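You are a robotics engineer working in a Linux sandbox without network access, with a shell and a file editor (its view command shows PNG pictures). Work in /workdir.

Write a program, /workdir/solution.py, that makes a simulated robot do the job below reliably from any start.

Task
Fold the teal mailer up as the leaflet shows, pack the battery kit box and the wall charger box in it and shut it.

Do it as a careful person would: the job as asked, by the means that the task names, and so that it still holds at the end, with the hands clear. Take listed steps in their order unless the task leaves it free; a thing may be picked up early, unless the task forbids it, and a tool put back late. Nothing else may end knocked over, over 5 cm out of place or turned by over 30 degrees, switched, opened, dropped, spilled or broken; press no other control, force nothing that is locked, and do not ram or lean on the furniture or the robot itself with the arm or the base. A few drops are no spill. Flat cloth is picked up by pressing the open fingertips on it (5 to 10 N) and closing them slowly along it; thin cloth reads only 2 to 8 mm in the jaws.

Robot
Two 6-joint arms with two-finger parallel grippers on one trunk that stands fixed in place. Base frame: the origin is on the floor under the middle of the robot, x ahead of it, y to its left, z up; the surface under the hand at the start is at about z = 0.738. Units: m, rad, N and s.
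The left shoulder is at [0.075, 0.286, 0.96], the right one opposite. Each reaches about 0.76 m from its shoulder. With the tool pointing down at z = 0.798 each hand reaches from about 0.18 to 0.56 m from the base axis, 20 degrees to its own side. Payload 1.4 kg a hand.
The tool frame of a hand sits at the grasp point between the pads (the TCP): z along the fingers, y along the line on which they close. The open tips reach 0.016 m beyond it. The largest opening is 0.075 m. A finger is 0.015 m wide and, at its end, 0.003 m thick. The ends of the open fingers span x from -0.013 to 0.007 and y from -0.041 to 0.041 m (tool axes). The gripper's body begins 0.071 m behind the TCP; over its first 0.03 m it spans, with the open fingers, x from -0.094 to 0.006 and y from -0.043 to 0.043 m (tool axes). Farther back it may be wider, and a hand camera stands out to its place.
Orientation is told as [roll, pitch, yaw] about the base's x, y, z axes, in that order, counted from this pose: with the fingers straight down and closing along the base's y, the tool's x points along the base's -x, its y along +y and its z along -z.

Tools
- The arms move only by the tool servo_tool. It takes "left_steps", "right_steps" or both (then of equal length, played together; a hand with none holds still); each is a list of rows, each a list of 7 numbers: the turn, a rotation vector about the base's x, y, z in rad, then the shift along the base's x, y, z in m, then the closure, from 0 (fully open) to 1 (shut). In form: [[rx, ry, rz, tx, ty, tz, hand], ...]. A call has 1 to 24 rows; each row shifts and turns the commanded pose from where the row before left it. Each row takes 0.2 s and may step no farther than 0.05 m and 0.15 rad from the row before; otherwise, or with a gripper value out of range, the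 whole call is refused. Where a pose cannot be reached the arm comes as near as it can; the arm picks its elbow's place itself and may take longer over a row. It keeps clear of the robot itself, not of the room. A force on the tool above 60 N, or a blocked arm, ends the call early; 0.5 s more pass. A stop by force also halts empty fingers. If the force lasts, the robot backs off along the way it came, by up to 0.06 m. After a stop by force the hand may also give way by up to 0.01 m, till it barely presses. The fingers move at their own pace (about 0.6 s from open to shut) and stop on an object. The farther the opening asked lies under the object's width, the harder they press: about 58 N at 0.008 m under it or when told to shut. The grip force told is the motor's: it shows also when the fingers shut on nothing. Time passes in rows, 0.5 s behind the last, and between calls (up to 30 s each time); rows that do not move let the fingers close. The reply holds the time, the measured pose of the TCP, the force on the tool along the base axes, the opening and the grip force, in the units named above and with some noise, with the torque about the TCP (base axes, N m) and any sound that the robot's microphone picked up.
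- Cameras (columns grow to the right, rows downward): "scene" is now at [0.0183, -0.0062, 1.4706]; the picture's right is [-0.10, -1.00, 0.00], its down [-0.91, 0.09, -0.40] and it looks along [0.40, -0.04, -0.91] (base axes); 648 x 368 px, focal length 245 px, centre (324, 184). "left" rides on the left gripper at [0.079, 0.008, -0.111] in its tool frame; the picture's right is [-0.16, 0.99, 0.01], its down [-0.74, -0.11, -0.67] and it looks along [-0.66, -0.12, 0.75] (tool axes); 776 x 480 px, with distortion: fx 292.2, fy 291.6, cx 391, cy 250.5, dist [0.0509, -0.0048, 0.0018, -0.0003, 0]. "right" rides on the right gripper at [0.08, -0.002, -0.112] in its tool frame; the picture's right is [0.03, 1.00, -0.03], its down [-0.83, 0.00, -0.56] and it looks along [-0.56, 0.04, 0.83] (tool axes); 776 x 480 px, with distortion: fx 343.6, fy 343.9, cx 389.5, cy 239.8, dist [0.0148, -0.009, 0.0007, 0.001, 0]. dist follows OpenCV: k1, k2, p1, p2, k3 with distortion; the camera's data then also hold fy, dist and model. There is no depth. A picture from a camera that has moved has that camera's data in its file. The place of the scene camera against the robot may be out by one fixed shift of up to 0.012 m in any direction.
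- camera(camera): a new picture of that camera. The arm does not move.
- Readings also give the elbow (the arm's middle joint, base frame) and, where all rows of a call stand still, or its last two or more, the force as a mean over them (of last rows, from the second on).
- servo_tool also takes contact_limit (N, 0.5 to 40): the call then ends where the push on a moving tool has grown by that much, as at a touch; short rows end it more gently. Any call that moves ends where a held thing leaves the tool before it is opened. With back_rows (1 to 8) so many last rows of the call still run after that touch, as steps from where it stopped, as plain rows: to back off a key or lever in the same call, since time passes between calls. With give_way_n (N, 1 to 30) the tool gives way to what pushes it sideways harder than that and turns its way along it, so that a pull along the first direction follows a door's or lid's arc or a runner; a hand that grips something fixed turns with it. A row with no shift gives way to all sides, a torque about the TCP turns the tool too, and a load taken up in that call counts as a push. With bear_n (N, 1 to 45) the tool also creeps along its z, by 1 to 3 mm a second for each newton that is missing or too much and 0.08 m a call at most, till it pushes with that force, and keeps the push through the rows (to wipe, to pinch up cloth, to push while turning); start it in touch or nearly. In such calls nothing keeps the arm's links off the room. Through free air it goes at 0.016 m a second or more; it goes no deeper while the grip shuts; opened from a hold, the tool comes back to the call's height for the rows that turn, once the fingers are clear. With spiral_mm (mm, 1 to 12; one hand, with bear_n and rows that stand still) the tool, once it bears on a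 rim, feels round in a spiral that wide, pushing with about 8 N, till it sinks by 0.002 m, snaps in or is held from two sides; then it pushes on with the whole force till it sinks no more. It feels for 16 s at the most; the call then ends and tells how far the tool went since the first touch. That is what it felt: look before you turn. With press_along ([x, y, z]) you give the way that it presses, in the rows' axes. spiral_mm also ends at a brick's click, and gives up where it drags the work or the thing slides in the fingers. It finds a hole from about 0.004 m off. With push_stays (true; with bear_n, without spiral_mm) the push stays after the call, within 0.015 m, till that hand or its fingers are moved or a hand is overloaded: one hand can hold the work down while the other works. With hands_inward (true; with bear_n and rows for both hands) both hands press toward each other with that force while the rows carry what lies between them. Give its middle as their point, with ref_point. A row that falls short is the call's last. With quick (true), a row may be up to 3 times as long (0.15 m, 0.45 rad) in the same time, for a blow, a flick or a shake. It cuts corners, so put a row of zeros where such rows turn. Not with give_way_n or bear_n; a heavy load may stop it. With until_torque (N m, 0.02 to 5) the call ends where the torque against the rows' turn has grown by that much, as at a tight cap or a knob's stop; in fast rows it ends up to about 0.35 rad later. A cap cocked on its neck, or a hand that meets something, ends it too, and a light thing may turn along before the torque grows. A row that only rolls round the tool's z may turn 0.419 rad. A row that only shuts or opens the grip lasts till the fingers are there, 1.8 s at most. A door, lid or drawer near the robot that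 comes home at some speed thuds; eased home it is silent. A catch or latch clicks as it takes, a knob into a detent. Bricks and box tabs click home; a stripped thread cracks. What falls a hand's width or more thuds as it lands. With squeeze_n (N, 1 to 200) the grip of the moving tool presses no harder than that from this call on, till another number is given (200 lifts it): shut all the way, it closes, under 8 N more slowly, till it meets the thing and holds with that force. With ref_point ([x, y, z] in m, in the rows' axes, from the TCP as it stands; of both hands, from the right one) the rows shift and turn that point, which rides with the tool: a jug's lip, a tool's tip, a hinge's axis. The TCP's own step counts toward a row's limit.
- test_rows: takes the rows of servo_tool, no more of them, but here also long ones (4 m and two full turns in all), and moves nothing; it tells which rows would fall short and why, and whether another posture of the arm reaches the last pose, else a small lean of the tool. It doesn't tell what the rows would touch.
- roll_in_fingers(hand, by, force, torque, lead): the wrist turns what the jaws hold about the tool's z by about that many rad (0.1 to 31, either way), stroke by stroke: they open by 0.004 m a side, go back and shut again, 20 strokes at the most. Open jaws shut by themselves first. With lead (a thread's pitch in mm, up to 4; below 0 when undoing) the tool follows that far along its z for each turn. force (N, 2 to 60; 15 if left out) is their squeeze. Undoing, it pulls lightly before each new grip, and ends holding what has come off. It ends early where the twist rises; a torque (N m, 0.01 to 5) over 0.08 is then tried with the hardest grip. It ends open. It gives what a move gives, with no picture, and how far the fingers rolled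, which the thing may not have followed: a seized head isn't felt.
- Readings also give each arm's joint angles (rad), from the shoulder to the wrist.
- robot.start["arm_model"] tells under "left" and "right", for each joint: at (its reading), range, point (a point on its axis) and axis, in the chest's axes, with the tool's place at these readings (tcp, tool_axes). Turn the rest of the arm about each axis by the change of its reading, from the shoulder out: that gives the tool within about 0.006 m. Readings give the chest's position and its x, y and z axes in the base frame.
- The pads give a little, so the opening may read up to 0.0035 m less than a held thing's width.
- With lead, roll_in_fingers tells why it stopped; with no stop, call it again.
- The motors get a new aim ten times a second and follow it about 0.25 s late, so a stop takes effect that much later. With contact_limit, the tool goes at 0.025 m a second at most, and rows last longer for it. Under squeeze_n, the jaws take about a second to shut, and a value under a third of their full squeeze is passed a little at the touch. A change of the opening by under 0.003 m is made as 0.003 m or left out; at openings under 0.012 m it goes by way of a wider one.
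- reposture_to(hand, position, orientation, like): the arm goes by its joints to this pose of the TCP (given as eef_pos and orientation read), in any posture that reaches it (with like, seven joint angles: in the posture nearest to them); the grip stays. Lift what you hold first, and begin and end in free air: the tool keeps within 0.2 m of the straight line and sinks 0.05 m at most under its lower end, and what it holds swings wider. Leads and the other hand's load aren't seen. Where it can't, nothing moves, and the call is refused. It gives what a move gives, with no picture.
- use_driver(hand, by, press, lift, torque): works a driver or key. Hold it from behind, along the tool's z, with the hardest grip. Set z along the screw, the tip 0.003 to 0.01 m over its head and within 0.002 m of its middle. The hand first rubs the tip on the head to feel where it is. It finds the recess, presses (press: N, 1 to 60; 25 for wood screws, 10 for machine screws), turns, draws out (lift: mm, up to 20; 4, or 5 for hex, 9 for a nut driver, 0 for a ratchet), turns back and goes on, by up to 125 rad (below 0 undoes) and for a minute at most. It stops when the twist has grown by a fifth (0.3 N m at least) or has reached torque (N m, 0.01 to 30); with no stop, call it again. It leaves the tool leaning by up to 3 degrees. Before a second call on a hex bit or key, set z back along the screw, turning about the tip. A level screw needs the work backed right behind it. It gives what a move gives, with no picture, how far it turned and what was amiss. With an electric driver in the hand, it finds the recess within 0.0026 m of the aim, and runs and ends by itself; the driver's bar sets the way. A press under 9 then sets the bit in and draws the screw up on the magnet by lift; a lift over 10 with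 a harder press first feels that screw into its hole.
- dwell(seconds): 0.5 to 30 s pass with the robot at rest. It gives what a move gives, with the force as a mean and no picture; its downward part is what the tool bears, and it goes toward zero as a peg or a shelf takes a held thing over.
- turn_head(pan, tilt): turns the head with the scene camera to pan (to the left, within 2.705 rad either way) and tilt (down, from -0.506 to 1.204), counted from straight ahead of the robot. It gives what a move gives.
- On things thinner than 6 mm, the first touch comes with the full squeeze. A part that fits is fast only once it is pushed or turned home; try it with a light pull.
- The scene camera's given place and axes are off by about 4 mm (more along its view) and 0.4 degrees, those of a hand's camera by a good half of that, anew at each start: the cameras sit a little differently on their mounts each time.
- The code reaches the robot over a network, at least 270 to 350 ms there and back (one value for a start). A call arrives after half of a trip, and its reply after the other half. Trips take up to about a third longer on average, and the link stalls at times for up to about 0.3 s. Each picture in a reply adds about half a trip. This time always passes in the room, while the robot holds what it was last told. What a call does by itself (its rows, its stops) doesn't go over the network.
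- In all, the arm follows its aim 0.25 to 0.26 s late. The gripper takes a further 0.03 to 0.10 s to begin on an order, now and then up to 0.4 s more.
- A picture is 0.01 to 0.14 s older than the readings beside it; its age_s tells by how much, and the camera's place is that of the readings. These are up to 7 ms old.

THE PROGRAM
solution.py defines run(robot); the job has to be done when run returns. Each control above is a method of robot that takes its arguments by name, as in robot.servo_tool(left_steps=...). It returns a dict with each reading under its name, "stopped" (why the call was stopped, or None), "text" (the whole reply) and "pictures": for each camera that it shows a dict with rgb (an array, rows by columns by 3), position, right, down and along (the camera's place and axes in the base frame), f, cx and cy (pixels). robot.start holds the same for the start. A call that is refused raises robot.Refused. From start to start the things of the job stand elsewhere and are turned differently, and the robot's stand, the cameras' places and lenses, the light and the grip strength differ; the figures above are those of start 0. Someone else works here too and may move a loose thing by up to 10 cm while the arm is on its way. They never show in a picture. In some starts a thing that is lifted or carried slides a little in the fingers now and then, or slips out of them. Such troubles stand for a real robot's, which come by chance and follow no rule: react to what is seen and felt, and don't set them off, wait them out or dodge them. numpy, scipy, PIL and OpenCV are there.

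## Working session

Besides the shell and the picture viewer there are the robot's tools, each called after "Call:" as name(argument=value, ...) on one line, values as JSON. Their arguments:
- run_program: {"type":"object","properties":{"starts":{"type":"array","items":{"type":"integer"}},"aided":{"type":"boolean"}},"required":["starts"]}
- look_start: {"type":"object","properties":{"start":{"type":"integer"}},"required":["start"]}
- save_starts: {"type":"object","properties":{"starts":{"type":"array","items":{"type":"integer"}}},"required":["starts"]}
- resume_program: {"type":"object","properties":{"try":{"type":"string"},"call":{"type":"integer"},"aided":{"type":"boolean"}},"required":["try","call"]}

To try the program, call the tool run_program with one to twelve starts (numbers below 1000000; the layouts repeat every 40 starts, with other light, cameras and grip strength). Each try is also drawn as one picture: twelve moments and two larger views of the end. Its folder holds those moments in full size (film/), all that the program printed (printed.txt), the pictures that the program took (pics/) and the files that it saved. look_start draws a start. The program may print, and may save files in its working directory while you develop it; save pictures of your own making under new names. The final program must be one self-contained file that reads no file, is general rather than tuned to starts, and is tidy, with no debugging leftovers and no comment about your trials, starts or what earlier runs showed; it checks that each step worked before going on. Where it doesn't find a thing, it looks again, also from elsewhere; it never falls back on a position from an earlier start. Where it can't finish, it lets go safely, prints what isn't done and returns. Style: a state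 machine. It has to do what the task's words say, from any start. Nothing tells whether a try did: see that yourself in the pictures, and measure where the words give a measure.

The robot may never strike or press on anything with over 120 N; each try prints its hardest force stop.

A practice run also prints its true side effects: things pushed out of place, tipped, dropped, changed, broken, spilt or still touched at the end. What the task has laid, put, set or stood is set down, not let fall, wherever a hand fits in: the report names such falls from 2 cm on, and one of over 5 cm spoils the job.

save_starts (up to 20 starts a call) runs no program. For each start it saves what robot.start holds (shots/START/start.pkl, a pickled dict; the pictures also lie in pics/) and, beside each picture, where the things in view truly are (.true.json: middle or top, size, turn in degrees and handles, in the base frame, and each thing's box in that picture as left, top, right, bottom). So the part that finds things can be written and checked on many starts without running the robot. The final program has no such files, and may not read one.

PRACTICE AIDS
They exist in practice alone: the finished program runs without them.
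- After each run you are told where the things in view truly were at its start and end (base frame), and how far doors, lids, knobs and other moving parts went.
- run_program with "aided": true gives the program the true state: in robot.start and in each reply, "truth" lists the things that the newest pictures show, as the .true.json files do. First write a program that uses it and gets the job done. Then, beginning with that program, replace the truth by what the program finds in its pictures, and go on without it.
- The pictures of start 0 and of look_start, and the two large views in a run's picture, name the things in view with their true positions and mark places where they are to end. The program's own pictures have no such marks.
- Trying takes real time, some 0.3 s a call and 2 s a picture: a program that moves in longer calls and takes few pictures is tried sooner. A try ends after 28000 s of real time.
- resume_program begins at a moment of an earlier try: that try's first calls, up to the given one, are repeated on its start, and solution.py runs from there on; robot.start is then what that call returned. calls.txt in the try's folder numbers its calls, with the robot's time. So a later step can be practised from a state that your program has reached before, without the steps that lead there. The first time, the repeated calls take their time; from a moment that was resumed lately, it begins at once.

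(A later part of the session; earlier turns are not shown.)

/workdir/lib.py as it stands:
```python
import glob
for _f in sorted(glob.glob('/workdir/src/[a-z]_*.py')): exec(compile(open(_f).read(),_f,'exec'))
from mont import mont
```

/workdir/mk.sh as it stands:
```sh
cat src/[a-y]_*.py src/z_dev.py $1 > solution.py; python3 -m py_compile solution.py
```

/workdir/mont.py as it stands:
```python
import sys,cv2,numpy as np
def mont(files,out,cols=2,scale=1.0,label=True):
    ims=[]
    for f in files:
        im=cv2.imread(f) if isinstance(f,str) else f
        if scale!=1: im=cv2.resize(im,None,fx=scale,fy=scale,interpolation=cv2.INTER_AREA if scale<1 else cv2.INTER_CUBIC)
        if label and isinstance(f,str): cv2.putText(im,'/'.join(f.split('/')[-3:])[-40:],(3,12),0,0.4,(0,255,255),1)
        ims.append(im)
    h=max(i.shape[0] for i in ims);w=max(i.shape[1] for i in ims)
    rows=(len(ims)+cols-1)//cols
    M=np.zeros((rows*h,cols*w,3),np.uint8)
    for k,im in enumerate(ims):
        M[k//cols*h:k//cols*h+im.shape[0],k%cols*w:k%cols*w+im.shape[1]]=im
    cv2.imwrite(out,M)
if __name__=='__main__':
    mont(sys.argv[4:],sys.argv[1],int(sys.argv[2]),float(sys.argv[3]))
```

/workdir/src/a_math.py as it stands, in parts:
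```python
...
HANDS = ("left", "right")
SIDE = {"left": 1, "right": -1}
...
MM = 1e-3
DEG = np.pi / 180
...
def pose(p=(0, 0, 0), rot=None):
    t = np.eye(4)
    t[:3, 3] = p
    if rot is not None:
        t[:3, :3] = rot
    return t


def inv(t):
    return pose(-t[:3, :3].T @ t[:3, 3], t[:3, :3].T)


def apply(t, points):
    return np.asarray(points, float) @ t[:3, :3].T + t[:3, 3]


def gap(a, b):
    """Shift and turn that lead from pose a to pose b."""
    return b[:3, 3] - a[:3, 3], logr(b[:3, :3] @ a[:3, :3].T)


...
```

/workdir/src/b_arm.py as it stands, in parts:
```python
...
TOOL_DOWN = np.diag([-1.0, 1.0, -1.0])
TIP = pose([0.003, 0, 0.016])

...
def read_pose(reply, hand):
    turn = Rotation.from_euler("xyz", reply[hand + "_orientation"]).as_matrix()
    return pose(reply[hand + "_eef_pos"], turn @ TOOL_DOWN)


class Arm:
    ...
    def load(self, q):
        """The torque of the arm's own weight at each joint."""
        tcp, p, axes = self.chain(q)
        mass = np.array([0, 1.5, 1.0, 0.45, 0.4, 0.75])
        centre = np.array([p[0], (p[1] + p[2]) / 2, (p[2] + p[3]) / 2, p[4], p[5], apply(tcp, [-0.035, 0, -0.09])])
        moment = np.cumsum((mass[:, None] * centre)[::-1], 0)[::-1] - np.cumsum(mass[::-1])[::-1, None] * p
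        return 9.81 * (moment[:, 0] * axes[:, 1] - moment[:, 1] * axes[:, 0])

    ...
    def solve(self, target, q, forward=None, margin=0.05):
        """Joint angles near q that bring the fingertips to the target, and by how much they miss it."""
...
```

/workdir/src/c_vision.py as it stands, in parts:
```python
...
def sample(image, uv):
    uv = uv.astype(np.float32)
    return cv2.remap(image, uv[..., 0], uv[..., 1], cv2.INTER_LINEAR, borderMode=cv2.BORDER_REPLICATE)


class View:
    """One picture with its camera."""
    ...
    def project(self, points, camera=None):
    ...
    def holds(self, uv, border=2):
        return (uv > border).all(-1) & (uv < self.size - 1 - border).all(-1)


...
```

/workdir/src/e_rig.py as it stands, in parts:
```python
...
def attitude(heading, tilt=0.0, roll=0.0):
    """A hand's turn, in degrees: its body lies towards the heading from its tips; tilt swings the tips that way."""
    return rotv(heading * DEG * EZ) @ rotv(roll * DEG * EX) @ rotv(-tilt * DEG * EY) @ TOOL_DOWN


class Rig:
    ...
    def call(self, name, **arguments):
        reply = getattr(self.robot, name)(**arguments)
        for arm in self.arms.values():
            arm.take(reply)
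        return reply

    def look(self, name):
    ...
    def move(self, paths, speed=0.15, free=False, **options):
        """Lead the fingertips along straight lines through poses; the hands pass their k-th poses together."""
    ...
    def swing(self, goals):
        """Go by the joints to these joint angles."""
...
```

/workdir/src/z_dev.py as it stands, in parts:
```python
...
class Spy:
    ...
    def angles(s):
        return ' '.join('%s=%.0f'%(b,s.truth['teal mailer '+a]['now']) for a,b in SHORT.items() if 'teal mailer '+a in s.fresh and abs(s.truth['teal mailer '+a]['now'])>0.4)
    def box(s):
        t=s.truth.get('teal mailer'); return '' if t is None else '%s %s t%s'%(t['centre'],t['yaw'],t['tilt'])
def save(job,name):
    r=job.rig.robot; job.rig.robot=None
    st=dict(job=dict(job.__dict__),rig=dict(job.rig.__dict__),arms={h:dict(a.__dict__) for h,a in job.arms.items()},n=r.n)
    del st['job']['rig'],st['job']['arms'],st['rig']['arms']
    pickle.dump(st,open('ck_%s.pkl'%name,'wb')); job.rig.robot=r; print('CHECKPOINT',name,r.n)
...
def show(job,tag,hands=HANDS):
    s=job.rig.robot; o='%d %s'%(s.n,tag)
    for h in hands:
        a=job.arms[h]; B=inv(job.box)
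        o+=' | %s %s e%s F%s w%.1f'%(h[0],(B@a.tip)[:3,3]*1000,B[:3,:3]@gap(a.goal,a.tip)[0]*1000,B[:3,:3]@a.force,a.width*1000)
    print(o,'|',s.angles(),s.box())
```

View /workdir/tmp/m.png

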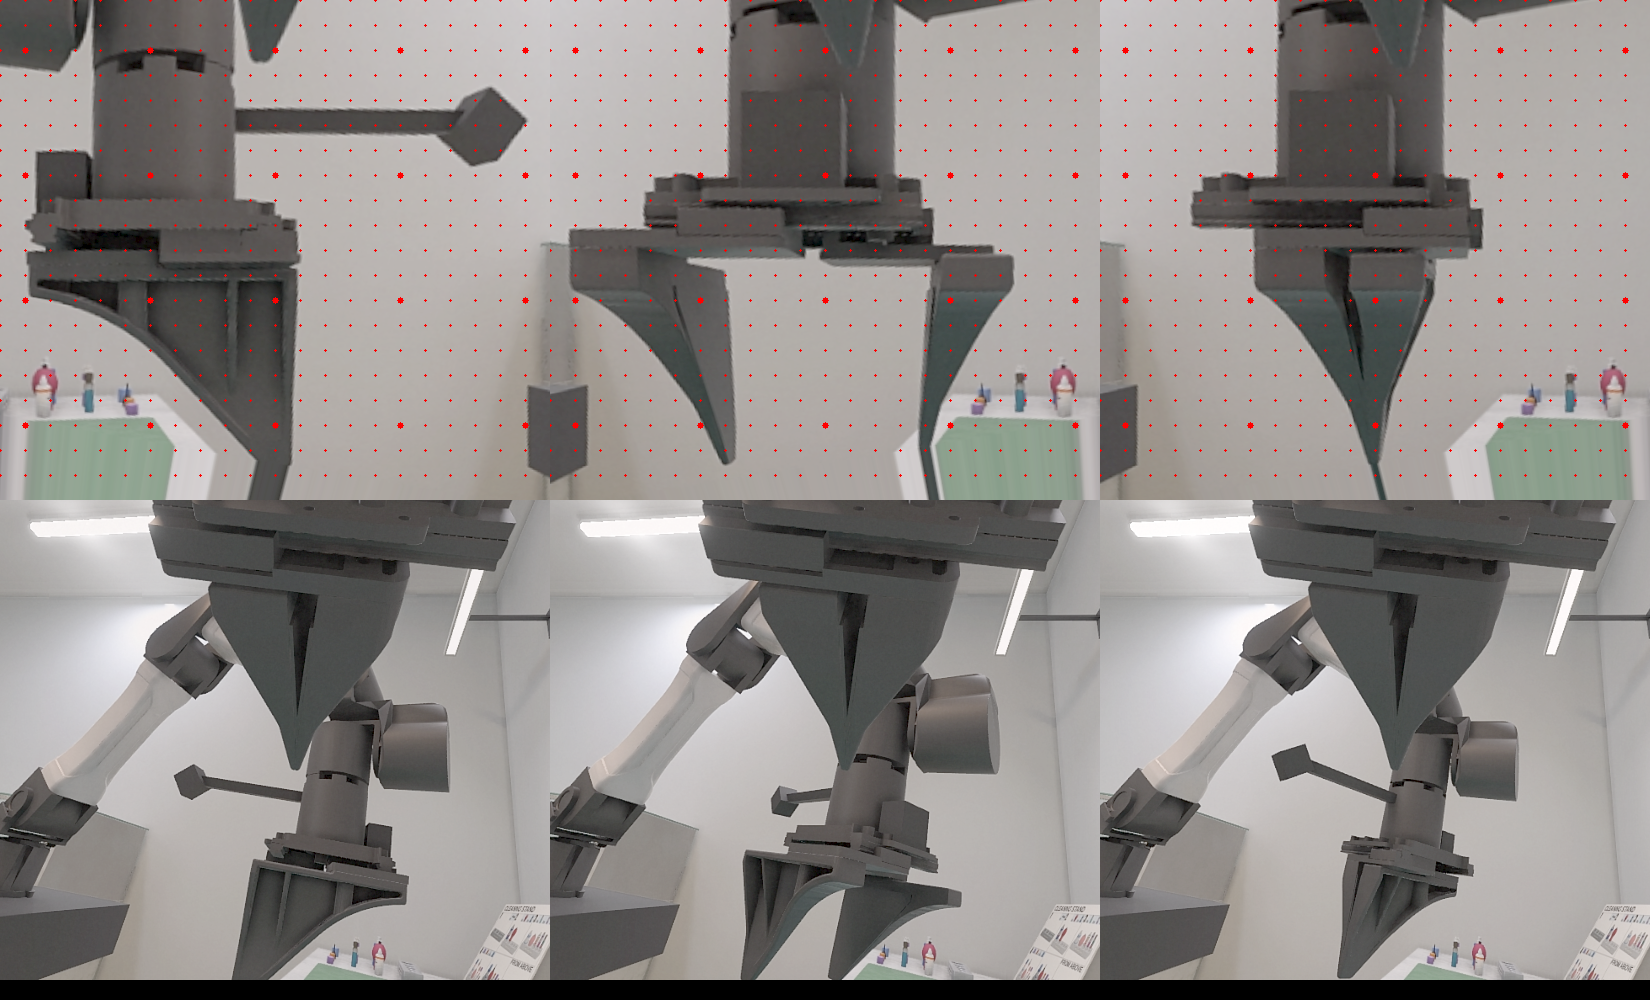

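```bash
cd /workdir; sed -i 's/^TIP = pose(\[0.003, 0, 0.016\])/TIP = pose([0, 0, 0.016])/' src/b_arm.py; cat >> src/z_dev.py <<'E'
def P(job,x,y,z,heading,tilt=0,roll=0): return job.box@pose(np.array([x,y,z])*MM,attitude(heading,tilt,roll))
def goto(job,**tg):
    qs={}
    for h,T in tg.items():
        a=job.arms[h];d=T[:2,3]-a.points[0,:2]
        qs[h],m=a.solve(T,np.array([-SIDE[h]*np.arctan2(d[1],d[0]),0.5,1.5,1.0,1.57,0]))
        if m>1e-3: print('goto miss',h,m,qs[h])
    job.rig.swing(qs)
E
cat > exp/e4.py <<'E'
def run(robot):
    job=load(robot,'/workdir/runs/006_start25/ck_cal.pkl'); rig=job.rig; p=lambda *a:P(job,*a)
    L,R=job.arms['left'],job.arms['right']
    rig.look('scene')
    goto(job,left=p(0,60,40,-90,25),right=p(-148,-40,40,90,25))
    for z in (10,5,2,-2,-6,-10):
        rig.move({'left':p(0,60,z,-90,25)},0.05); show(job,'press %d'%z,['left'])
    rig.call('dwell',seconds=2); show(job,'dwell',['left'])
    for z in (8,4,1,-2):
        rig.move({'right':p(-148,-40,z,90,25)},0.05); show(job,'down %d'%z,['right'])
    for x in (-142,-138,-134,-130):
        rig.move({'right':p(x,-40,0,90,25)},0.03); show(job,'in %d'%x,['right'])
    for a in (5,10,20,30,45):
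        rig.move({'right':p(-66.4-64*np.cos(a*DEG),-40,64*np.sin(a*DEG),90,25)},0.03); show(job,'arc %d'%a,['right'])
    rig.look('scene'); show(job,'')
    rig.move({'right':p(-150,-40,60,90,25)},0.05); rig.look('scene');show(job,'off')
    rig.call('dwell',seconds=5); show(job,'dwell',['left'])
    save(job,'a')
E
sh mk.sh exp/e4.py
```

```text
(no output)
```

Call:
resume_program(try="runs/006_start25", call=34, aided=true)

```text
start 25: the program ran to its end; ended at 113 s after 26 calls; force stops 0; side effects: post box is still touched; picture: runs/007_start25/film.png
truly, at the start (base frame, m): teal mailer middle [0.388, 0.061, 0.741], turned -97.0 degrees; battery kit box middle [0.363, -0.287, 0.749], turned -110.0 degrees; teal mailer inside top [0.392, 0.06, 0.743], turned -97.0 degrees; wall charger box middle [0.474, -0.202, 0.752], turned 157.0 degrees; lens ring middle [0.42, -0.539, 0.756], turned -116.0 degrees; teal mailer left inner wall middle [0.413, 0.278, 0.741], turned to 0.0 degrees (shut 90.0, open 0.0); yellow cloth middle [0.5, 0.51, 0.758], its own corners [[0.584, 0.517, 0.746], [0.528, 0.459, 0.742], [0.413, 0.496, 0.741], [0.47, 0.626, 0.743]], 29% lying open; camera module middle [0.446, -0.486, 0.758], turned -116.0 degrees; teal mailer left front ear middle [0.304, 0.207, 0.741], turned to -0.0 degrees (shut 90.0, open 0.0); teal mailer left wall top middle [0.409, 0.241, 0.741], turned to 0.0 degrees (shut 90.0, open 0.0); camera module middle [0.466, -0.443, 0.758], turned -116.0 degrees; loudspeaker middle [0.444, -0.607, 0.757], turned -116.0 degrees; sim reader middle [0.467, -0.559, 0.758], turned -116.0 degrees; teal mailer left outer wall middle [0.404, 0.203, 0.741], turned to 0.0 degrees (shut 90.0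, open 0.0); vibration motor middle [0.491, -0.51, 0.757], turned -116.0 degrees; parts carrier middle [0.487, -0.545, 0.748], turned -116.0 degrees
truly, at the end (base frame, m): teal mailer middle [0.388, 0.061, 0.741], turned -97.0 degrees; teal mailer inside top [0.392, 0.06, 0.743], turned -97.0 degrees; wall charger box middle [0.474, -0.202, 0.752], turned 157.0 degrees; teal mailer left outer wall middle [0.405, 0.203, 0.741], turned to 0.0 degrees (shut 90.0, open 0.0); teal mailer front wall middle [0.288, 0.072, 0.741], turned to -0.0 degrees (shut 90.0, open 0.0); teal mailer left wall top middle [0.409, 0.24, 0.741], turned to -0.0 degrees (shut 90.0, open 0.0); teal mailer left front ear middle [0.305, 0.206, 0.741], turned to 0.0 degrees (shut 90.0, open 0.0); teal mailer left back ear middle [0.503, 0.183, 0.741], turned to 0.0 degrees (shut 90.0, open 0.0); teal mailer back wall middle [0.488, 0.049, 0.741], turned to 0.0 degrees (shut 90.0, open 0.0); teal mailer right front ear middle [0.273, -0.062, 0.742], turned to 0.0 degrees (shut 90.0, open 0.0); teal mailer left inner wall middle [0.413, 0.277, 0.741], turned to -0.0 degrees (shut 90.0, open 0.0); teal mailer left lid wing middle [0.602, 0.16, 0.741], turned to 0.0 degrees (shut 90.0, open 0.0); teal mailer lid middle [0.587, 0.038, 0.741], turned to -0.0 degrees (shut 90.0, open 0.0); teal mailer right back ear middle [0.471, -0.085, 0.741], turned to -0.0 degrees (shut 90.0, open 0.0); teal mailer right lid wing middle [0.574, -0.085, 0.741], turned to -0.0 degrees (shut 90.0, open 0.0); teal mailer tuck flap middle [0.682, 0.026, 0.741], turned to -0.0 degrees (shut 90.0, open 0.0)
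truly, parts that move: teal mailer left inner wall turns from 90 (shut) to 0 (open) degrees: 0 at the start, 0 to 0 on the way, -0 at the end; teal mailer left front ear turns from 90 (shut) to 0 (open) degrees: -0 at the start, -0 to -0 on the way, 0 at the end; teal mailer left wall top turns from 90 (shut) to 0 (open) degrees: 0 at the start, 0 to 0 on the way, -0 at the end; teal mailer left outer wall turns from 90 (shut) to 0 (open) degrees: 0 at the start, 0 to 0 on the way, 0 at the end; teal mailer front wall turns from 90 (shut) to 0 (open) degrees: 0 at the start, 0 to 0 on the way, -0 at the end; teal mailer back wall turns from 90 (shut) to 0 (open) degrees: -0 at the start, -0 to -0 on the way, 0 at the end; teal mailer left back ear turns from 90 (shut) to 0 (open) degrees: 0 at the start, 0 to 0 on the way, 0 at the end; teal mailer right front ear turns from 90 (shut) to 0 (open) degrees: -0 at the start, -0 to -0 on the way, 0 at the end
-0.3 -0.7  0. ] F[-0.7  1.   1.8] w0.0 |  [0.388, 0.061, 0.741] -97.0 t0
39 press 2 | l [-0.1 58.7  2.4] e[-0.1 -1.3  0.4] F[-0.6  1.   2.2] w0.0 |  [0.388, 0.061, 0.741] -97.0 t0
40 press -2 | l [-0.1 58.6  2.2] e[-0.1 -1.4  4.2] F[0.2 2.1 4.8] w0.0 |  [0.388, 0.061, 0.741] -97.0 t0
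41 press -6 | l [-0.1 58.6  2.1] e[-0.1 -1.4  8.1] F[0.6 3.  8.3] w0.0 |  [0.388, 0.061, 0.741] -97.0 t0
42 press -10 | l [-0.1 58.5  1.9] e[-0.1 -1.5 11.9] F[-1.   3.8 10.1] w0.0 |  [0.388, 0.061, 0.741] -97.0 t0
43 dwell | l [-0.1 58.5  1.9] e[-0.1 -1.5 11.9] F[-1.2  2.8 10.2] w0.0 |  [0.388, 0.061, 0.741] -97.0 t0
44 down 8 | r [-148.7  -41.3    7.6] e[-0.6 -1.3 -0.4] F[-0.3 -0.4  0.8] w0.0 |  [0.388, 0.061, 0.741] -97.0 t0
45 down 4 | r [-148.5  -40.1    4.2] e[-0.4 -0.1  0.2] F[ 1.3 -0.1  1.4] w0.0 |  [0.388, 0.061, 0.741] -97.0 t0
46 down 1 | r [-148.7  -39.8    1.7] e[-0.7  0.2  0.7] F[-0.5  0.3  1.9] w0.0 |  [0.388, 0.061, 0.741] -97.0 t0
47 down -2 | r [-148.7  -39.9   -1.9] e[-0.7  0.1  0.1] F[ 0.6 -0.3  1.3] w0.0 |  [0.388, 0.061, 0.741] -97.0 t0
48 in -142 | r [-140.   -37.6    0.8] e[2.  2.5 0.8] F[-1.8 -2.9  0.8] w0.0 |  [0.388, 0.061, 0.741] -97.0 t0
49 in -138 | r [-136.9  -38.6    0.6] e[1.1 1.4 0.6] F[-0.8 -1.8  0.9] w0.0 |  [0.388, 0.061, 0.741] -97.0 t0
50 in -134 | r [-132.7  -38.8    0.7] e[1.3 1.2 0.7] F[-0.8 -1.9  1.2] w0.0 |  [0.388, 0.061, 0.741] -97.0 t0
51 in -130 | r [-128.9  -38.     0.9] e[1.1 2.  0.9] F[-1.3 -2.4  0.4] w0.0 |  [0.388, 0.061, 0.741] -97.0 t0
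52 arc 5 | r [-128.9  -39.6    4.8] e[1.4 1.  0.4] F[-0.6  0.2 -1.7] w0.0 |  [0.388, 0.061, 0.741] -97.0 t0
53 arc 10 | r [-128.   -37.6   12.6] e[1.5 2.4 1.5] F[-0.1  0.7 -2.1] w0.0 |  [0.388, 0.061, 0.741] -97.0 t0
54 arc 20 | r [-124.2  -36.6   23.9] e[2.3 3.4 2. ] F[-1.1  0.9 -1.8] w0.0 |  [0.388, 0.061, 0.741] -97.0 t0
55 arc 30 | r [-119.8  -37.2   32.6] e[2.  2.8 0.6] F[-0.   0.1 -1.9] w0.0 |  [0.388, 0.061, 0.741] -97.0 t0
56 arc 45 | r [-109.9  -36.9   44.9] e[ 1.7  3.1 -0.4] F[-0.1  0.6 -2.7] w0.0 |  [0.388, 0.061, 0.741] -97.0 t0
57  | l [-0.1 58.5  1.9] e[-0.1 -1.5 11.9] F[-1.3  1.8 10.9] w0.0 | r [-109.9  -36.9   44.9] e[ 1.7  3.1 -0.4] F[-0.1  0.6 -2.7] w0.0 |  [0.388, 0.061, 0.741] -97.0 t0
59 off | l [ 0.  58.5  1.7] e[ 0.  -1.5 11.7] F[-1.7  3.1 12.1] w0.0 | r [-148.3  -38.1   59. ] e[ 1.7  1.9 -1. ] F[ 1.4  2.1 -1.3] w0.0 |  [0.388, 0.061, 0.741] -97.0 t0
60 dwell | l [ 0.2 58.5  1.8] e[ 0.2 -1.5 11.8] F[-1.4  2.4 10.9] w0.0 |  [0.388, 0.061, 0.741] -97.0 t0
CHECKPOINT a 60
```

```bash
cd /workdir; python3 - <<'E'
s=open('src/z_dev.py').read()
s=s.replace("""o+=' | %s %s e%s F%s w%.1f'%(h[0],(B@a.tip)[:3,3]*1000,B[:3,:3]@gap(a.goal,a.tip)[0]*1000,B[:3,:3]@a.force,a.width*1000)
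    print(o,'|',s.angles(),s.box())""","""f=lambda v:','.join('%.1f'%x for x in v)
        o+=' |%s %s e%s F%s'%(h[0],f((B@a.tip)[:3,3]*1000),f(B[:3,:3]@gap(a.goal,a.tip)[0]*1000),','.join('%.0f'%x for x in B[:3,:3]@a.force))+(' w%.1f'%(a.width*1000) if a.width>0 else '')
    b=s.box(); print(o,'|',s.angles(),b if b!=getattr(job,'_lb',None) else ''); job._lb=b""")
open('src/z_dev.py','w').write(s)
E
cat > exp/e4.py <<'E'
def run(robot):
    job=load(robot,'/workdir/runs/007_start25/ck_a.pkl'); rig=job.rig; p=lambda *a:P(job,*a)
    L,R=job.arms['left'],job.arms['right']
    rig.look('scene')
    rig.move({'right':[p(-148,-40,10,90,25),p(-148,-40,-6,90,25)]},0.05); show(job,'down',['right'])
    for x in (-138,-130):
        rig.move({'right':p(x,-40,-5,90,25)},0.03); show(job,'in %d'%x,['right'])
    for a in (0,5,10,20,30,45):
        rig.move({'right':p(-66.4-64*np.cos(a*DEG),-40,64*np.sin(a*DEG)-2,90,25)},0.03); show(job,'arc %d'%a,['right'])
    rig.look('scene'); show(job,'',[])
    rig.move({'right':p(-150,-40,50,90,25)},0.05); show(job,'off',[])
    rig.call('dwell',seconds=5); show(job,'dwell',[])
    rig.look('scene'); show(job,'',[])
    save(job,'a')
E
sh mk.sh exp/e4.py; tail -2 runs/007_start25/calls.txt
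```

```text
59 107.0 s camera
60 113.1 s dwell
```

Call:
resume_program(try="runs/007_start25", call=60, aided=true)

```text
start 25: the program ran to its end; ended at 135 s after 14 calls; force stops 0; side effects: post box is still touched; picture: runs/008_start25/film.png
truly, at the start (base frame, m): teal mailer middle [0.388, 0.061, 0.741], turned -97.0 degrees; battery kit box middle [0.363, -0.287, 0.749], turned -110.0 degrees; teal mailer inside top [0.392, 0.06, 0.743], turned -97.0 degrees; wall charger box middle [0.474, -0.202, 0.752], turned 157.0 degrees; lens ring middle [0.42, -0.539, 0.756], turned -116.0 degrees; teal mailer left inner wall middle [0.413, 0.278, 0.741], turned to 0.0 degrees (shut 90.0, open 0.0); yellow cloth middle [0.5, 0.51, 0.758], its own corners [[0.584, 0.517, 0.746], [0.528, 0.459, 0.742], [0.413, 0.496, 0.741], [0.47, 0.626, 0.743]], 29% lying open; camera module middle [0.446, -0.486, 0.758], turned -116.0 degrees; teal mailer left front ear middle [0.304, 0.207, 0.741], turned to -0.0 degrees (shut 90.0, open 0.0); teal mailer left wall top middle [0.409, 0.241, 0.741], turned to 0.0 degrees (shut 90.0, open 0.0); camera module middle [0.466, -0.443, 0.758], turned -116.0 degrees; loudspeaker middle [0.444, -0.607, 0.757], turned -116.0 degrees; sim reader middle [0.467, -0.559, 0.758], turned -116.0 degrees; teal mailer left outer wall middle [0.404, 0.203, 0.741], turned to 0.0 degrees (shut 90.0, open 0.0); vibration motor middle [0.491, -0.51, 0.757], turned -116.0 degrees; parts carrier middle [0.487, -0.545, 0.748], turned -116.0 degrees
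truly, at the end (base frame, m): teal mailer middle [0.388, 0.061, 0.741], turned -97.0 degrees; teal mailer inside top [0.392, 0.06, 0.743], turned -97.0 degrees; wall charger box middle [0.474, -0.202, 0.752], turned 157.0 degrees; teal mailer left outer wall middle [0.405, 0.203, 0.741], turned to 0.0 degrees (shut 90.0, open 0.0); teal mailer front wall middle [0.288, 0.072, 0.742], turned to 1.1 degrees (shut 90.0, open 0.0); teal mailer left wall top middle [0.409, 0.24, 0.741], turned to -0.0 degrees (shut 90.0, open 0.0); teal mailer left front ear middle [0.305, 0.206, 0.742], turned to 0.0 degrees (shut 90.0, open 0.0); teal mailer right front ear middle [0.273, -0.062, 0.742], turned to 0.0 degrees (shut 90.0, open 0.0); teal mailer left back ear middle [0.503, 0.183, 0.741], turned to 0.0 degrees (shut 90.0, open 0.0); teal mailer back wall middle [0.489, 0.049, 0.741], turned to 0.0 degrees (shut 90.0, open 0.0); teal mailer left inner wall middle [0.413, 0.277, 0.741], turned to -0.0 degrees (shut 90.0, open 0.0); teal mailer right outer wall middle [0.371, -0.081, 0.741], turned to -0.0 degrees (shut 90.0, open 0.0); teal mailer left lid wing middle [0.602, 0.159, 0.741], turned to 0.0 degrees (shut 90.0, open 0.0); teal mailer lid middle [0.587, 0.037, 0.741], turned to -0.0 degrees (shut 90.0, open 0.0); teal mailer right back ear middle [0.471, -0.085, 0.742], turned to 0.0 degrees (shut 90.0, open 0.0); teal mailer right lid wing middle [0.574, -0.085, 0.742], turned to 0.0 degrees (shut 90.0, open 0.0)
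truly, parts that move: teal mailer left inner wall turns from 90 (shut) to 0 (open) degrees: 0 at the start, 0 to 0 on the way, -0 at the end; teal mailer left front ear turns from 90 (shut) to 0 (open) degrees: -0 at the start, -0 to -0 on the way, 0 at the end; teal mailer left wall top turns from 90 (shut) to 0 (open) degrees: 0 at the start, 0 to 0 on the way, -0 at the end; teal mailer left outer wall turns from 90 (shut) to 0 (open) degrees: 0 at the start, 0 to 0 on the way, 0 at the end; teal mailer front wall turns from 90 (shut) to 0 (open) degrees: 0 at the start, 0 to 1.1 on the way, 1.1 at the end; teal mailer right front ear turns from 90 (shut) to 0 (open) degrees: -0 at the start, -0 to -0 on the way, 0 at the end; teal mailer left back ear turns from 90 (shut) to 0 (open) degrees: 0 at the start, 0 to 0 on the way, 0 at the end; teal mailer back wall turns from 90 (shut) to 0 (open) degrees: -0 at the start, -0 to -0 on the way, 0 at the end
62 down |r -147.1,-41.8,-7.5 e0.6,-1.7,-1.5 F-0,0,2 |  [0.388, 0.061, 0.741] -97.0 t0
63 in -138 |r -137.6,-38.3,-4.6 e0.4,1.7,0.4 F-2,-2,1 |  
64 in -130 |r -136.9,-39.3,-5.4 e-6.9,0.7,-0.4 F-2,-2,3 |  
65 arc 0 |r -136.3,-39.7,-5.5 e-6.0,1.0,-2.3 F-1,0,-2 |  
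66 arc 5 |r -135.0,-38.1,2.0 e-4.9,1.9,-1.6 F-0,1,-2 | F=1 
67 arc 10 |r -131.9,-36.2,8.6 e-2.0,3.6,-0.5 F-0,0,-1 | F=1 
68 arc 20 |r -127.9,-35.1,20.8 e-1.4,4.9,0.9 F-0,0,-2 | F=1 
69 arc 30 |r -123.3,-35.4,30.4 e-1.5,4.6,0.4 F-0,0,-2 | F=1 
70 arc 45 |r -112.2,-36.7,43.0 e-0.6,3.3,-0.3 F0,-0,-2 | F=1 
71  | F=1 
72 off | F=1 
73 dwell | F=1 
74  | F=1 
CHECKPOINT a 74
```

```bash
cd /workdir; cat > t5.py <<'E'
from lib import *
import json
ims=[]
def crop(v,pts,T):
    uv=v.project(apply(T,np.array(pts)*MM));c=uv.mean(0).astype(int)
    im=cv2.resize(v.rgb[c[1]-25:c[1]+35,c[0]-30:c[0]+30,::-1],None,fx=4,fy=4,interpolation=cv2.INTER_CUBIC);im=(255*(im/255)**0.6).astype(np.uint8)
    for u in uv: cv2.circle(im,tuple(((u-c+[30.5,25.5])*4).astype(int)),2,(0,0,255),-1)
    return im
for s,run in((25,'005_start25'),(4,'005_start4')):
    st=pickle.load(open(f'shots/{s}/start.pkl','rb'));log=pickle.load(open(f'runs/{run}/log.pkl','rb'))[1]
    for h in HANDS:
        v=View(h,st['pictures'][h]);T=read_pose(st,h);M=inv(T)@v.pose
        for sg in(-1,1): ims.append(crop(v,[(6,sg*37.5,16),(6,sg*40,16),(6,sg*37.5,0),(-7,sg*37.5,16)],T))
        for l in [l for l in log if l.get('cam')==h][:14:4]:
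            v=View(h,l['pic']);ims.append(crop(v,[(6,-2.5,16),(6,2.5,16),(6,0,0)],v.pose@inv(M)))
mont(ims,'tmp/m.png',6)
j=load(None,'runs/006_start25/ck_cal.pkl')
for h in HANDS: print(j.arms[h].errors*1000)
print(j.box[:3,3]*1000)
E
python3 t5.py
```

```text
[ -5.   -9.3   5.2 -51.  -19.   49.6 -11.1  -9.2   1.7   7.4 -12.9   2.8  -0.    1.    0.6   3.5   8.    5.3  -1.6 -10.1  -0.   -2.7  -1.8  -1.   -1.8  -1.   -1.6   2.3   1.4   6.    2.   -4.3  -4.6]
[  0.8  -2.4  -5.9  39.4  -2.   10.3   8.8  -8.   -0.9  -6.3 -12.7   0.5   0.    0.9   1.2   9.4   7.6   5.1  -0.9  -1.7  -0.9  -3.4  -1.6  -0.5  -0.1  -1.4  -1.4  -0.9   0.5  -1.3  -1.7  -3.9  -2.4]
[385.7  51.1 747.2]
```

View /workdir/tmp/m.png

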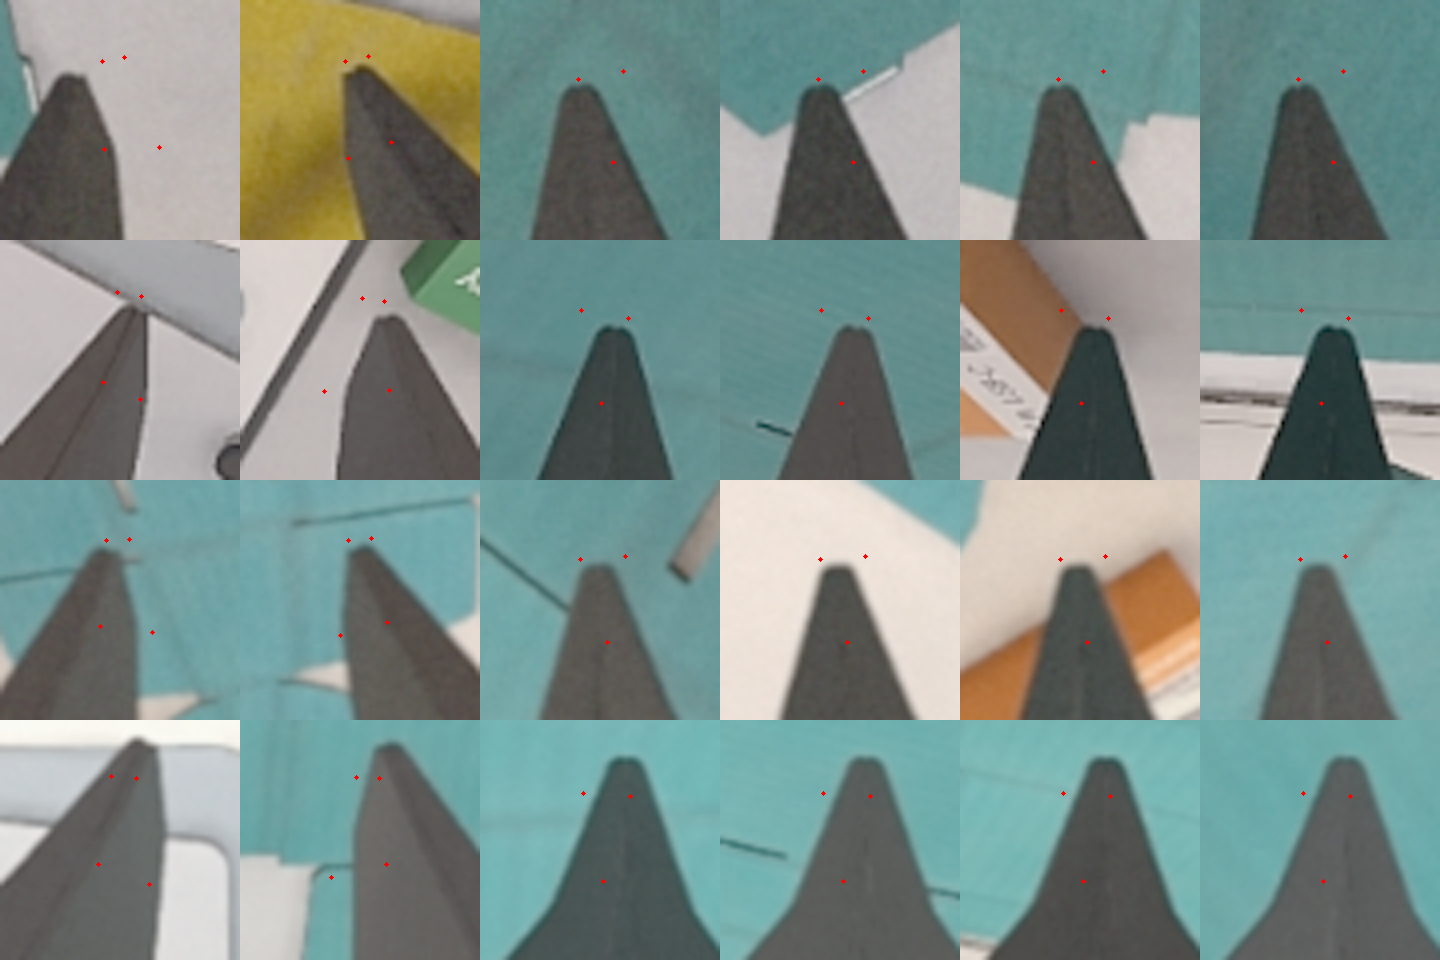

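```bash
cd /workdir; cat > t6.py <<'E'
from lib import *
import json
ims=[]
for s in range(40):
    st=pickle.load(open(f'shots/{s}/start.pkl','rb'));v=View('scene',st['pictures']['scene'])
    X,Y=np.meshgrid(np.arange(0.92,0.0,-0.004),np.arange(0.7,-0.42,-0.004),indexing='ij')
    uv=v.project(np.stack([X,Y,0*X+0.74],-1));im=sample(v.rgb,uv)[...,::-1]*v.holds(uv)[...,None].astype(np.uint8)
    im=np.clip(im*(200/np.percentile(im,85)),0,255).astype(np.uint8).copy()
    for y in(.3,-.3): cv2.circle(im,(int((0.7-y)/.004),int((0.92-.06)/.004)),int(.55/.004),(0,0,255),1)
    cv2.putText(im,str(s),(120,222),0,0.5,(0,255,255),1);ims.append(im)
mont(ims,'tmp/m.png',7)
E
python3 t6.py
```

```text
(no output)
```

View /workdir/tmp/m.png

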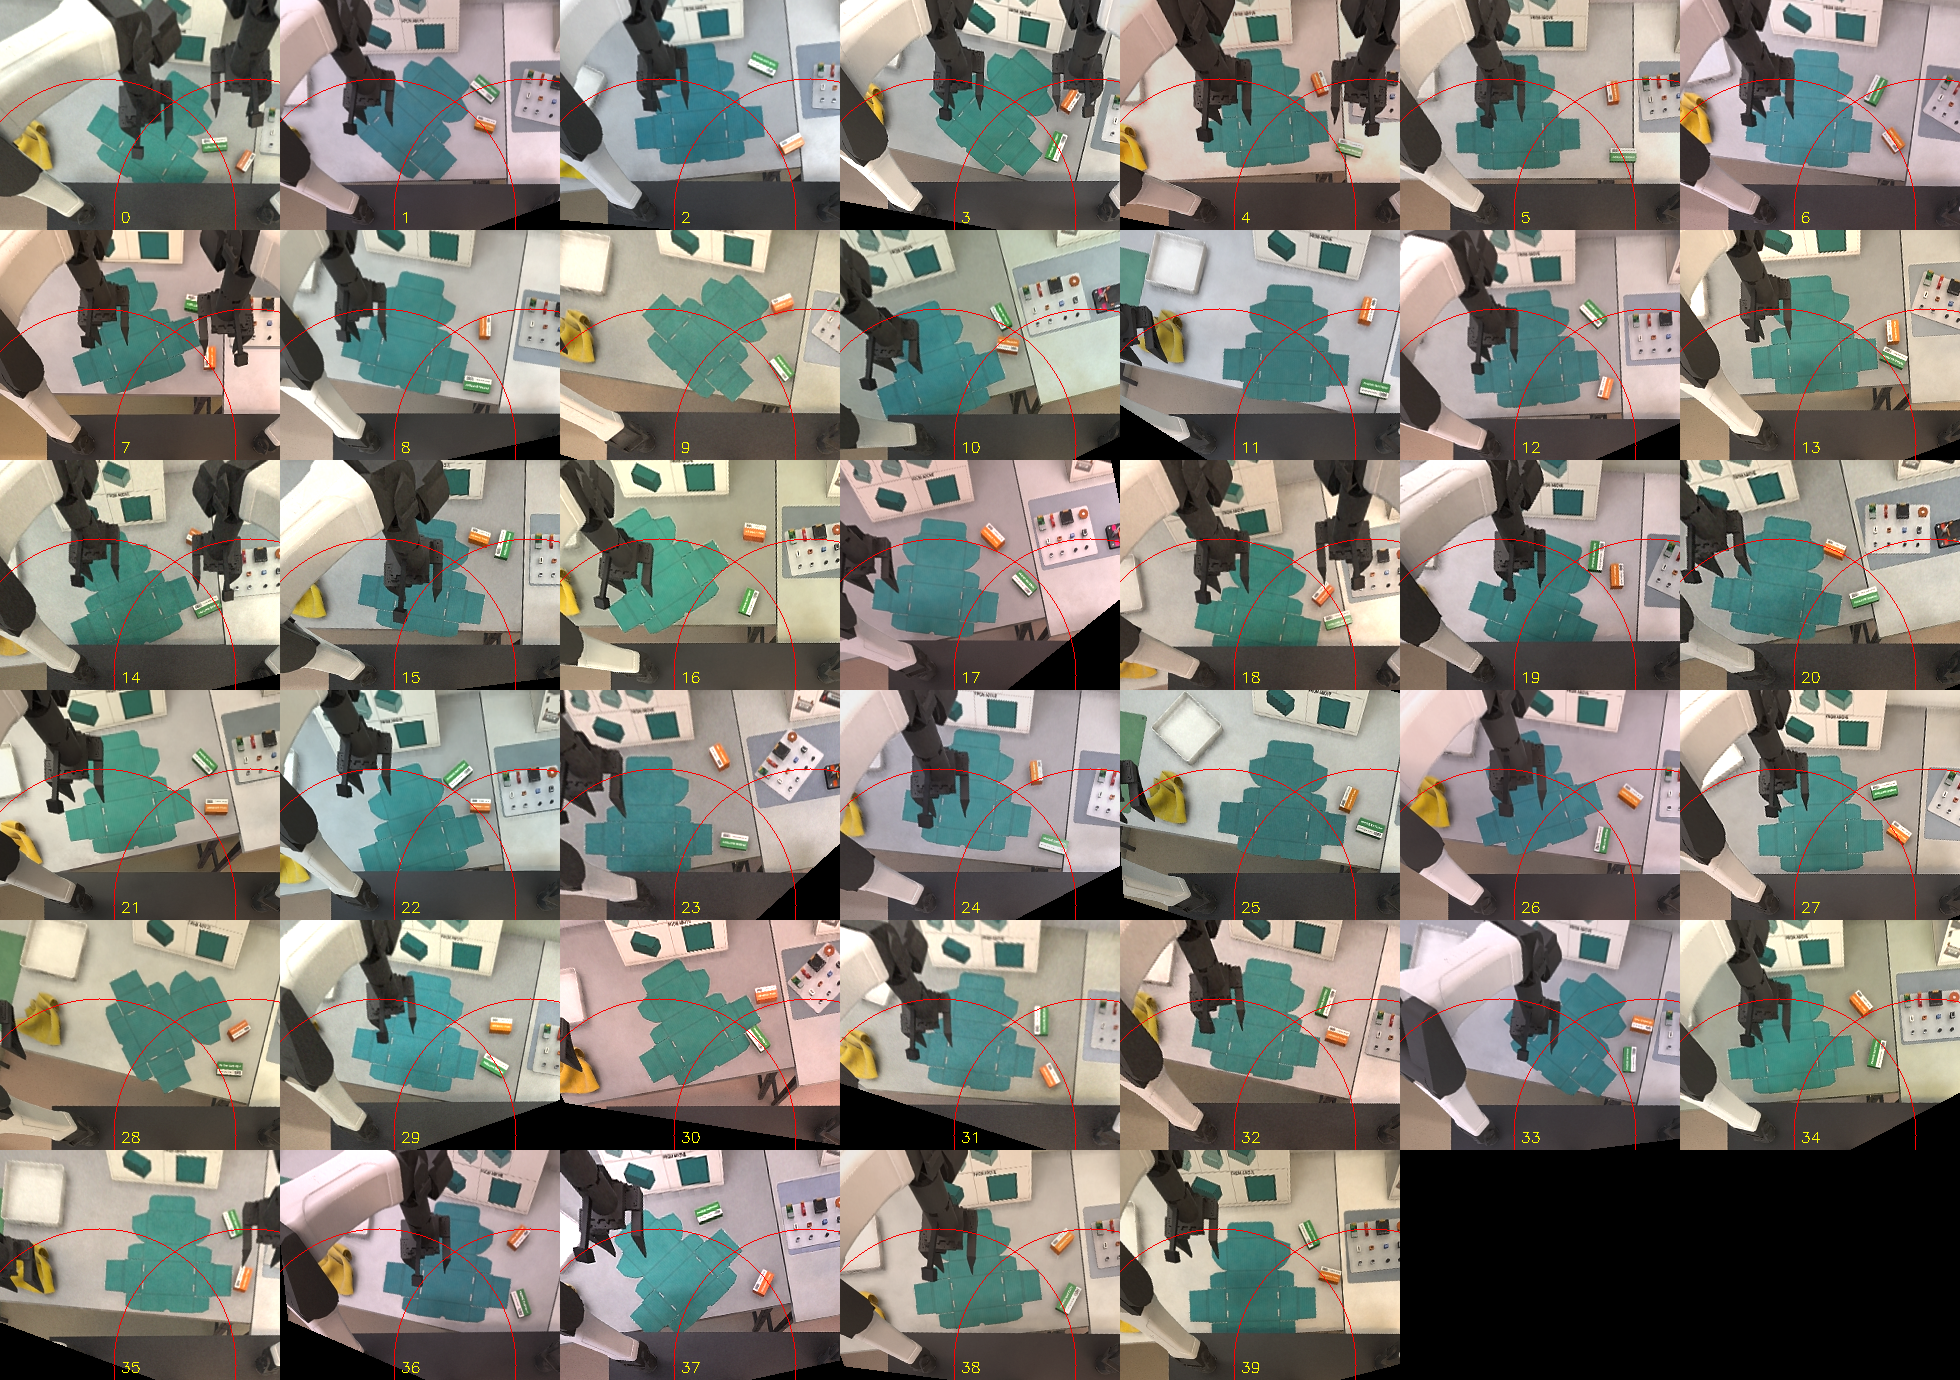

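```bash
cd /workdir; cat > exp/e4.py <<'E'
def run(robot):
    job=load(robot,'/workdir/runs/007_start25/ck_a.pkl'); rig=job.rig; p=lambda *a:P(job,*a)
    L,R=job.arms['left'],job.arms['right']
    rig.look('scene')
    A=(90,25,-25)
    rig.move({'right':[p(-148,-40,10,*A),p(-148,-40,-4,*A)]},0.08)
    rig.move({'right':p(-120,-40,-4,*A)},0.03); show(job,'in',['right'])
    arc=lambda a,r:p(-66.4-r*np.cos(a*DEG),-40,r*np.sin(a*DEG)-2,*A)
    for a in (5,15,30,45):
        rig.move({'right':arc(a,54)},0.03); show(job,'arc %d'%a,['right'])
    rig.move({'right':p(-150,-40,30,*A)},0.05); show(job,'off',[])
    for a in (70,90,110,130,150):
        rig.move({'right':[p(-145,-40,6,*A)]+[arc(b,55) for b in range(10,a+1,20)]},0.06); show(job,'arc %d'%a,['right'])
        rig.move({'right':[arc(90,55),p(-150,-40,30,*A)]},0.1); show(job,'off',[])
        rig.call('dwell',seconds=3); show(job,'dwell',[])
    rig.call('dwell',seconds=20); show(job,'dwell',[])
    rig.look('scene'); show(job,'',[])
    save(job,'a')
E
sh mk.sh exp/e4.py
```

```text
(no output)
```

Call:
resume_program(try="runs/007_start25", call=60, aided=true)

```text
start 25: the program crashed; ended at 116 s after 2 calls; force stops 0; side effects: post box is still touched; picture: runs/009_start25/film.png
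truly, at the start (base frame, m): teal mailer middle [0.388, 0.061, 0.741], turned -97.0 degrees; battery kit box middle [0.363, -0.287, 0.749], turned -110.0 degrees; teal mailer inside top [0.392, 0.06, 0.743], turned -97.0 degrees; wall charger box middle [0.474, -0.202, 0.752], turned 157.0 degrees; lens ring middle [0.42, -0.539, 0.756], turned -116.0 degrees; teal mailer left inner wall middle [0.413, 0.278, 0.741], turned to 0.0 degrees (shut 90.0, open 0.0); yellow cloth middle [0.5, 0.51, 0.758], its own corners [[0.584, 0.517, 0.746], [0.528, 0.459, 0.742], [0.413, 0.496, 0.741], [0.47, 0.626, 0.743]], 29% lying open; camera module middle [0.446, -0.486, 0.758], turned -116.0 degrees; teal mailer left front ear middle [0.304, 0.207, 0.741], turned to -0.0 degrees (shut 90.0, open 0.0); teal mailer left wall top middle [0.409, 0.241, 0.741], turned to 0.0 degrees (shut 90.0, open 0.0); camera module middle [0.466, -0.443, 0.758], turned -116.0 degrees; loudspeaker middle [0.444, -0.607, 0.757], turned -116.0 degrees; sim reader middle [0.467, -0.559, 0.758], turned -116.0 degrees; teal mailer left outer wall middle [0.404, 0.203, 0.741], turned to 0.0 degrees (shut 90.0, open 0.0); vibration motor middle [0.491, -0.51, 0.757], turned -116.0 degrees; parts carrier middle [0.487, -0.545, 0.748], turned -116.0 degrees
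truly, at the end (base frame, m): teal mailer middle [0.388, 0.061, 0.741], turned -97.0 degrees; battery kit box middle [0.363, -0.287, 0.749], turned -110.0 degrees; teal mailer inside top [0.392, 0.06, 0.743], turned -97.0 degrees; wall charger box middle [0.474, -0.202, 0.752], turned 157.0 degrees; teal mailer left outer wall middle [0.405, 0.203, 0.741], turned to 0.0 degrees (shut 90.0, open 0.0); teal mailer front wall middle [0.288, 0.072, 0.741], turned to -0.0 degrees (shut 90.0, open 0.0); teal mailer right front ear middle [0.273, -0.062, 0.742], turned to 0.0 degrees (shut 90.0, open 0.0); teal mailer left wall top middle [0.409, 0.24, 0.741], turned to -0.0 degrees (shut 90.0, open 0.0); teal mailer left front ear middle [0.305, 0.206, 0.741], turned to 0.0 degrees (shut 90.0, open 0.0); teal mailer left back ear middle [0.503, 0.183, 0.741], turned to 0.0 degrees (shut 90.0, open 0.0); teal mailer back wall middle [0.488, 0.049, 0.741], turned to 0.0 degrees (shut 90.0, open 0.0); teal mailer left inner wall middle [0.413, 0.277, 0.741], turned to -0.0 degrees (shut 90.0, open 0.0); teal mailer right outer wall middle [0.371, -0.081, 0.741], turned to -0.0 degrees (shut 90.0, open 0.0); teal mailer right wall top middle [0.367, -0.119, 0.741], turned to -0.0 degrees (shut 90.0, open 0.0); teal mailer left lid wing middle [0.602, 0.16, 0.741], turned to 0.0 degrees (shut 90.0, open 0.0); teal mailer lid middle [0.587, 0.037, 0.741], turned to -0.0 degrees (shut 90.0, open 0.0)
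truly, parts that move: teal mailer left inner wall turns from 90 (shut) to 0 (open) degrees: 0 at the start, 0 to 0 on the way, -0 at the end; teal mailer left front ear turns from 90 (shut) to 0 (open) degrees: -0 at the start, -0 to -0 on the way, 0 at the end; teal mailer left wall top turns from 90 (shut) to 0 (open) degrees: 0 at the start, 0 to 0 on the way, -0 at the end; teal mailer left outer wall turns from 90 (shut) to 0 (open) degrees: 0 at the start, 0 to 0 on the way, 0 at the end; teal mailer front wall turns from 90 (shut) to 0 (open) degrees: -0 at the start, -0 to -0 on the way, -0 at the end; teal mailer left back ear turns from 90 (shut) to 0 (open) degrees: 0 at the start, 0 to 0 on the way, 0 at the end; teal mailer back wall turns from 90 (shut) to 0 (open) degrees: 0 at the start, 0 to 0 on the way, 0 at the end; teal mailer right front ear turns from 90 (shut) to 0 (open) degrees: 0 at the start, 0 to 0 on the way, 0 at the end
   [62] right hand out of reach, approached as far as the arm can: row 4 (row 4: the arm would meet the robot's body; short by 0.006 m and 0.052 rad)
["right hand out of reach, approached as far as the arm can: row 4 (row 4: the arm would meet the robot's body; short by 0.006 m and 0.052 rad)"] None
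Traceback (most recent call last):
  File "solution.py", line 605, in run
    rig.move({'right':[p(-148,-40,10,*A),p(-148,-40,-4,*A)]},0.08)
    ~~~~~~~~^^^^^^^^^^^^^^^^^^^^^^^^^^^^^^^^^^^^^^^^^^^^^^^^^^^^^^
  File "solution.py", line 436, in move
    reply = self.play(rows, **options)
  File "solution.py", line 411, in play
    raise Trouble("a move was cut short")
<run_path>.Trouble: a move was cut short
```

```bash
cd /workdir; cat > exp/e4.py <<'E'
def run(robot):
    job=load(robot,'/workdir/runs/007_start25/ck_a.pkl'); rig=job.rig; p=lambda *a:P(job,*a)
    L,R=job.arms['left'],job.arms['right']
    rig.look('scene')
    A=(90,25,-13)
    rig.move({'right':[p(-146,-40,10,*A),p(-146,-40,-5,*A)]},0.08)
    rig.move({'right':p(-118,-40,-5,*A)},0.03); show(job,'in',['right'])
    arc=lambda a,r:p(-66.4-r*np.cos(a*DEG),-40,r*np.sin(a*DEG)-2,*A)
    for a in (5,15,30,45):
        rig.move({'right':arc(a,52)},0.03); show(job,'arc %d'%a,['right'])
    rig.move({'right':p(-146,-40,20,*A)},0.05); show(job,'off',[])
    for a in (70,90,110,130,150):
        rig.move({'right':[p(-145,-40,3,*A)]+[arc(b,55) for b in range(10,a+1,20)]},0.06); show(job,'arc %d'%a,['right'])
        rig.move({'right':[arc(min(a,90),55),p(-146,-40,20,*A)]},0.1); show(job,'off',[])
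        rig.call('dwell',seconds=3); show(job,'dwell',[])
    rig.call('dwell',seconds=20); show(job,'dwell',[])
    rig.look('scene'); show(job,'',[])
    save(job,'a')
E
sh mk.sh exp/e4.py
```

```text
(no output)
```

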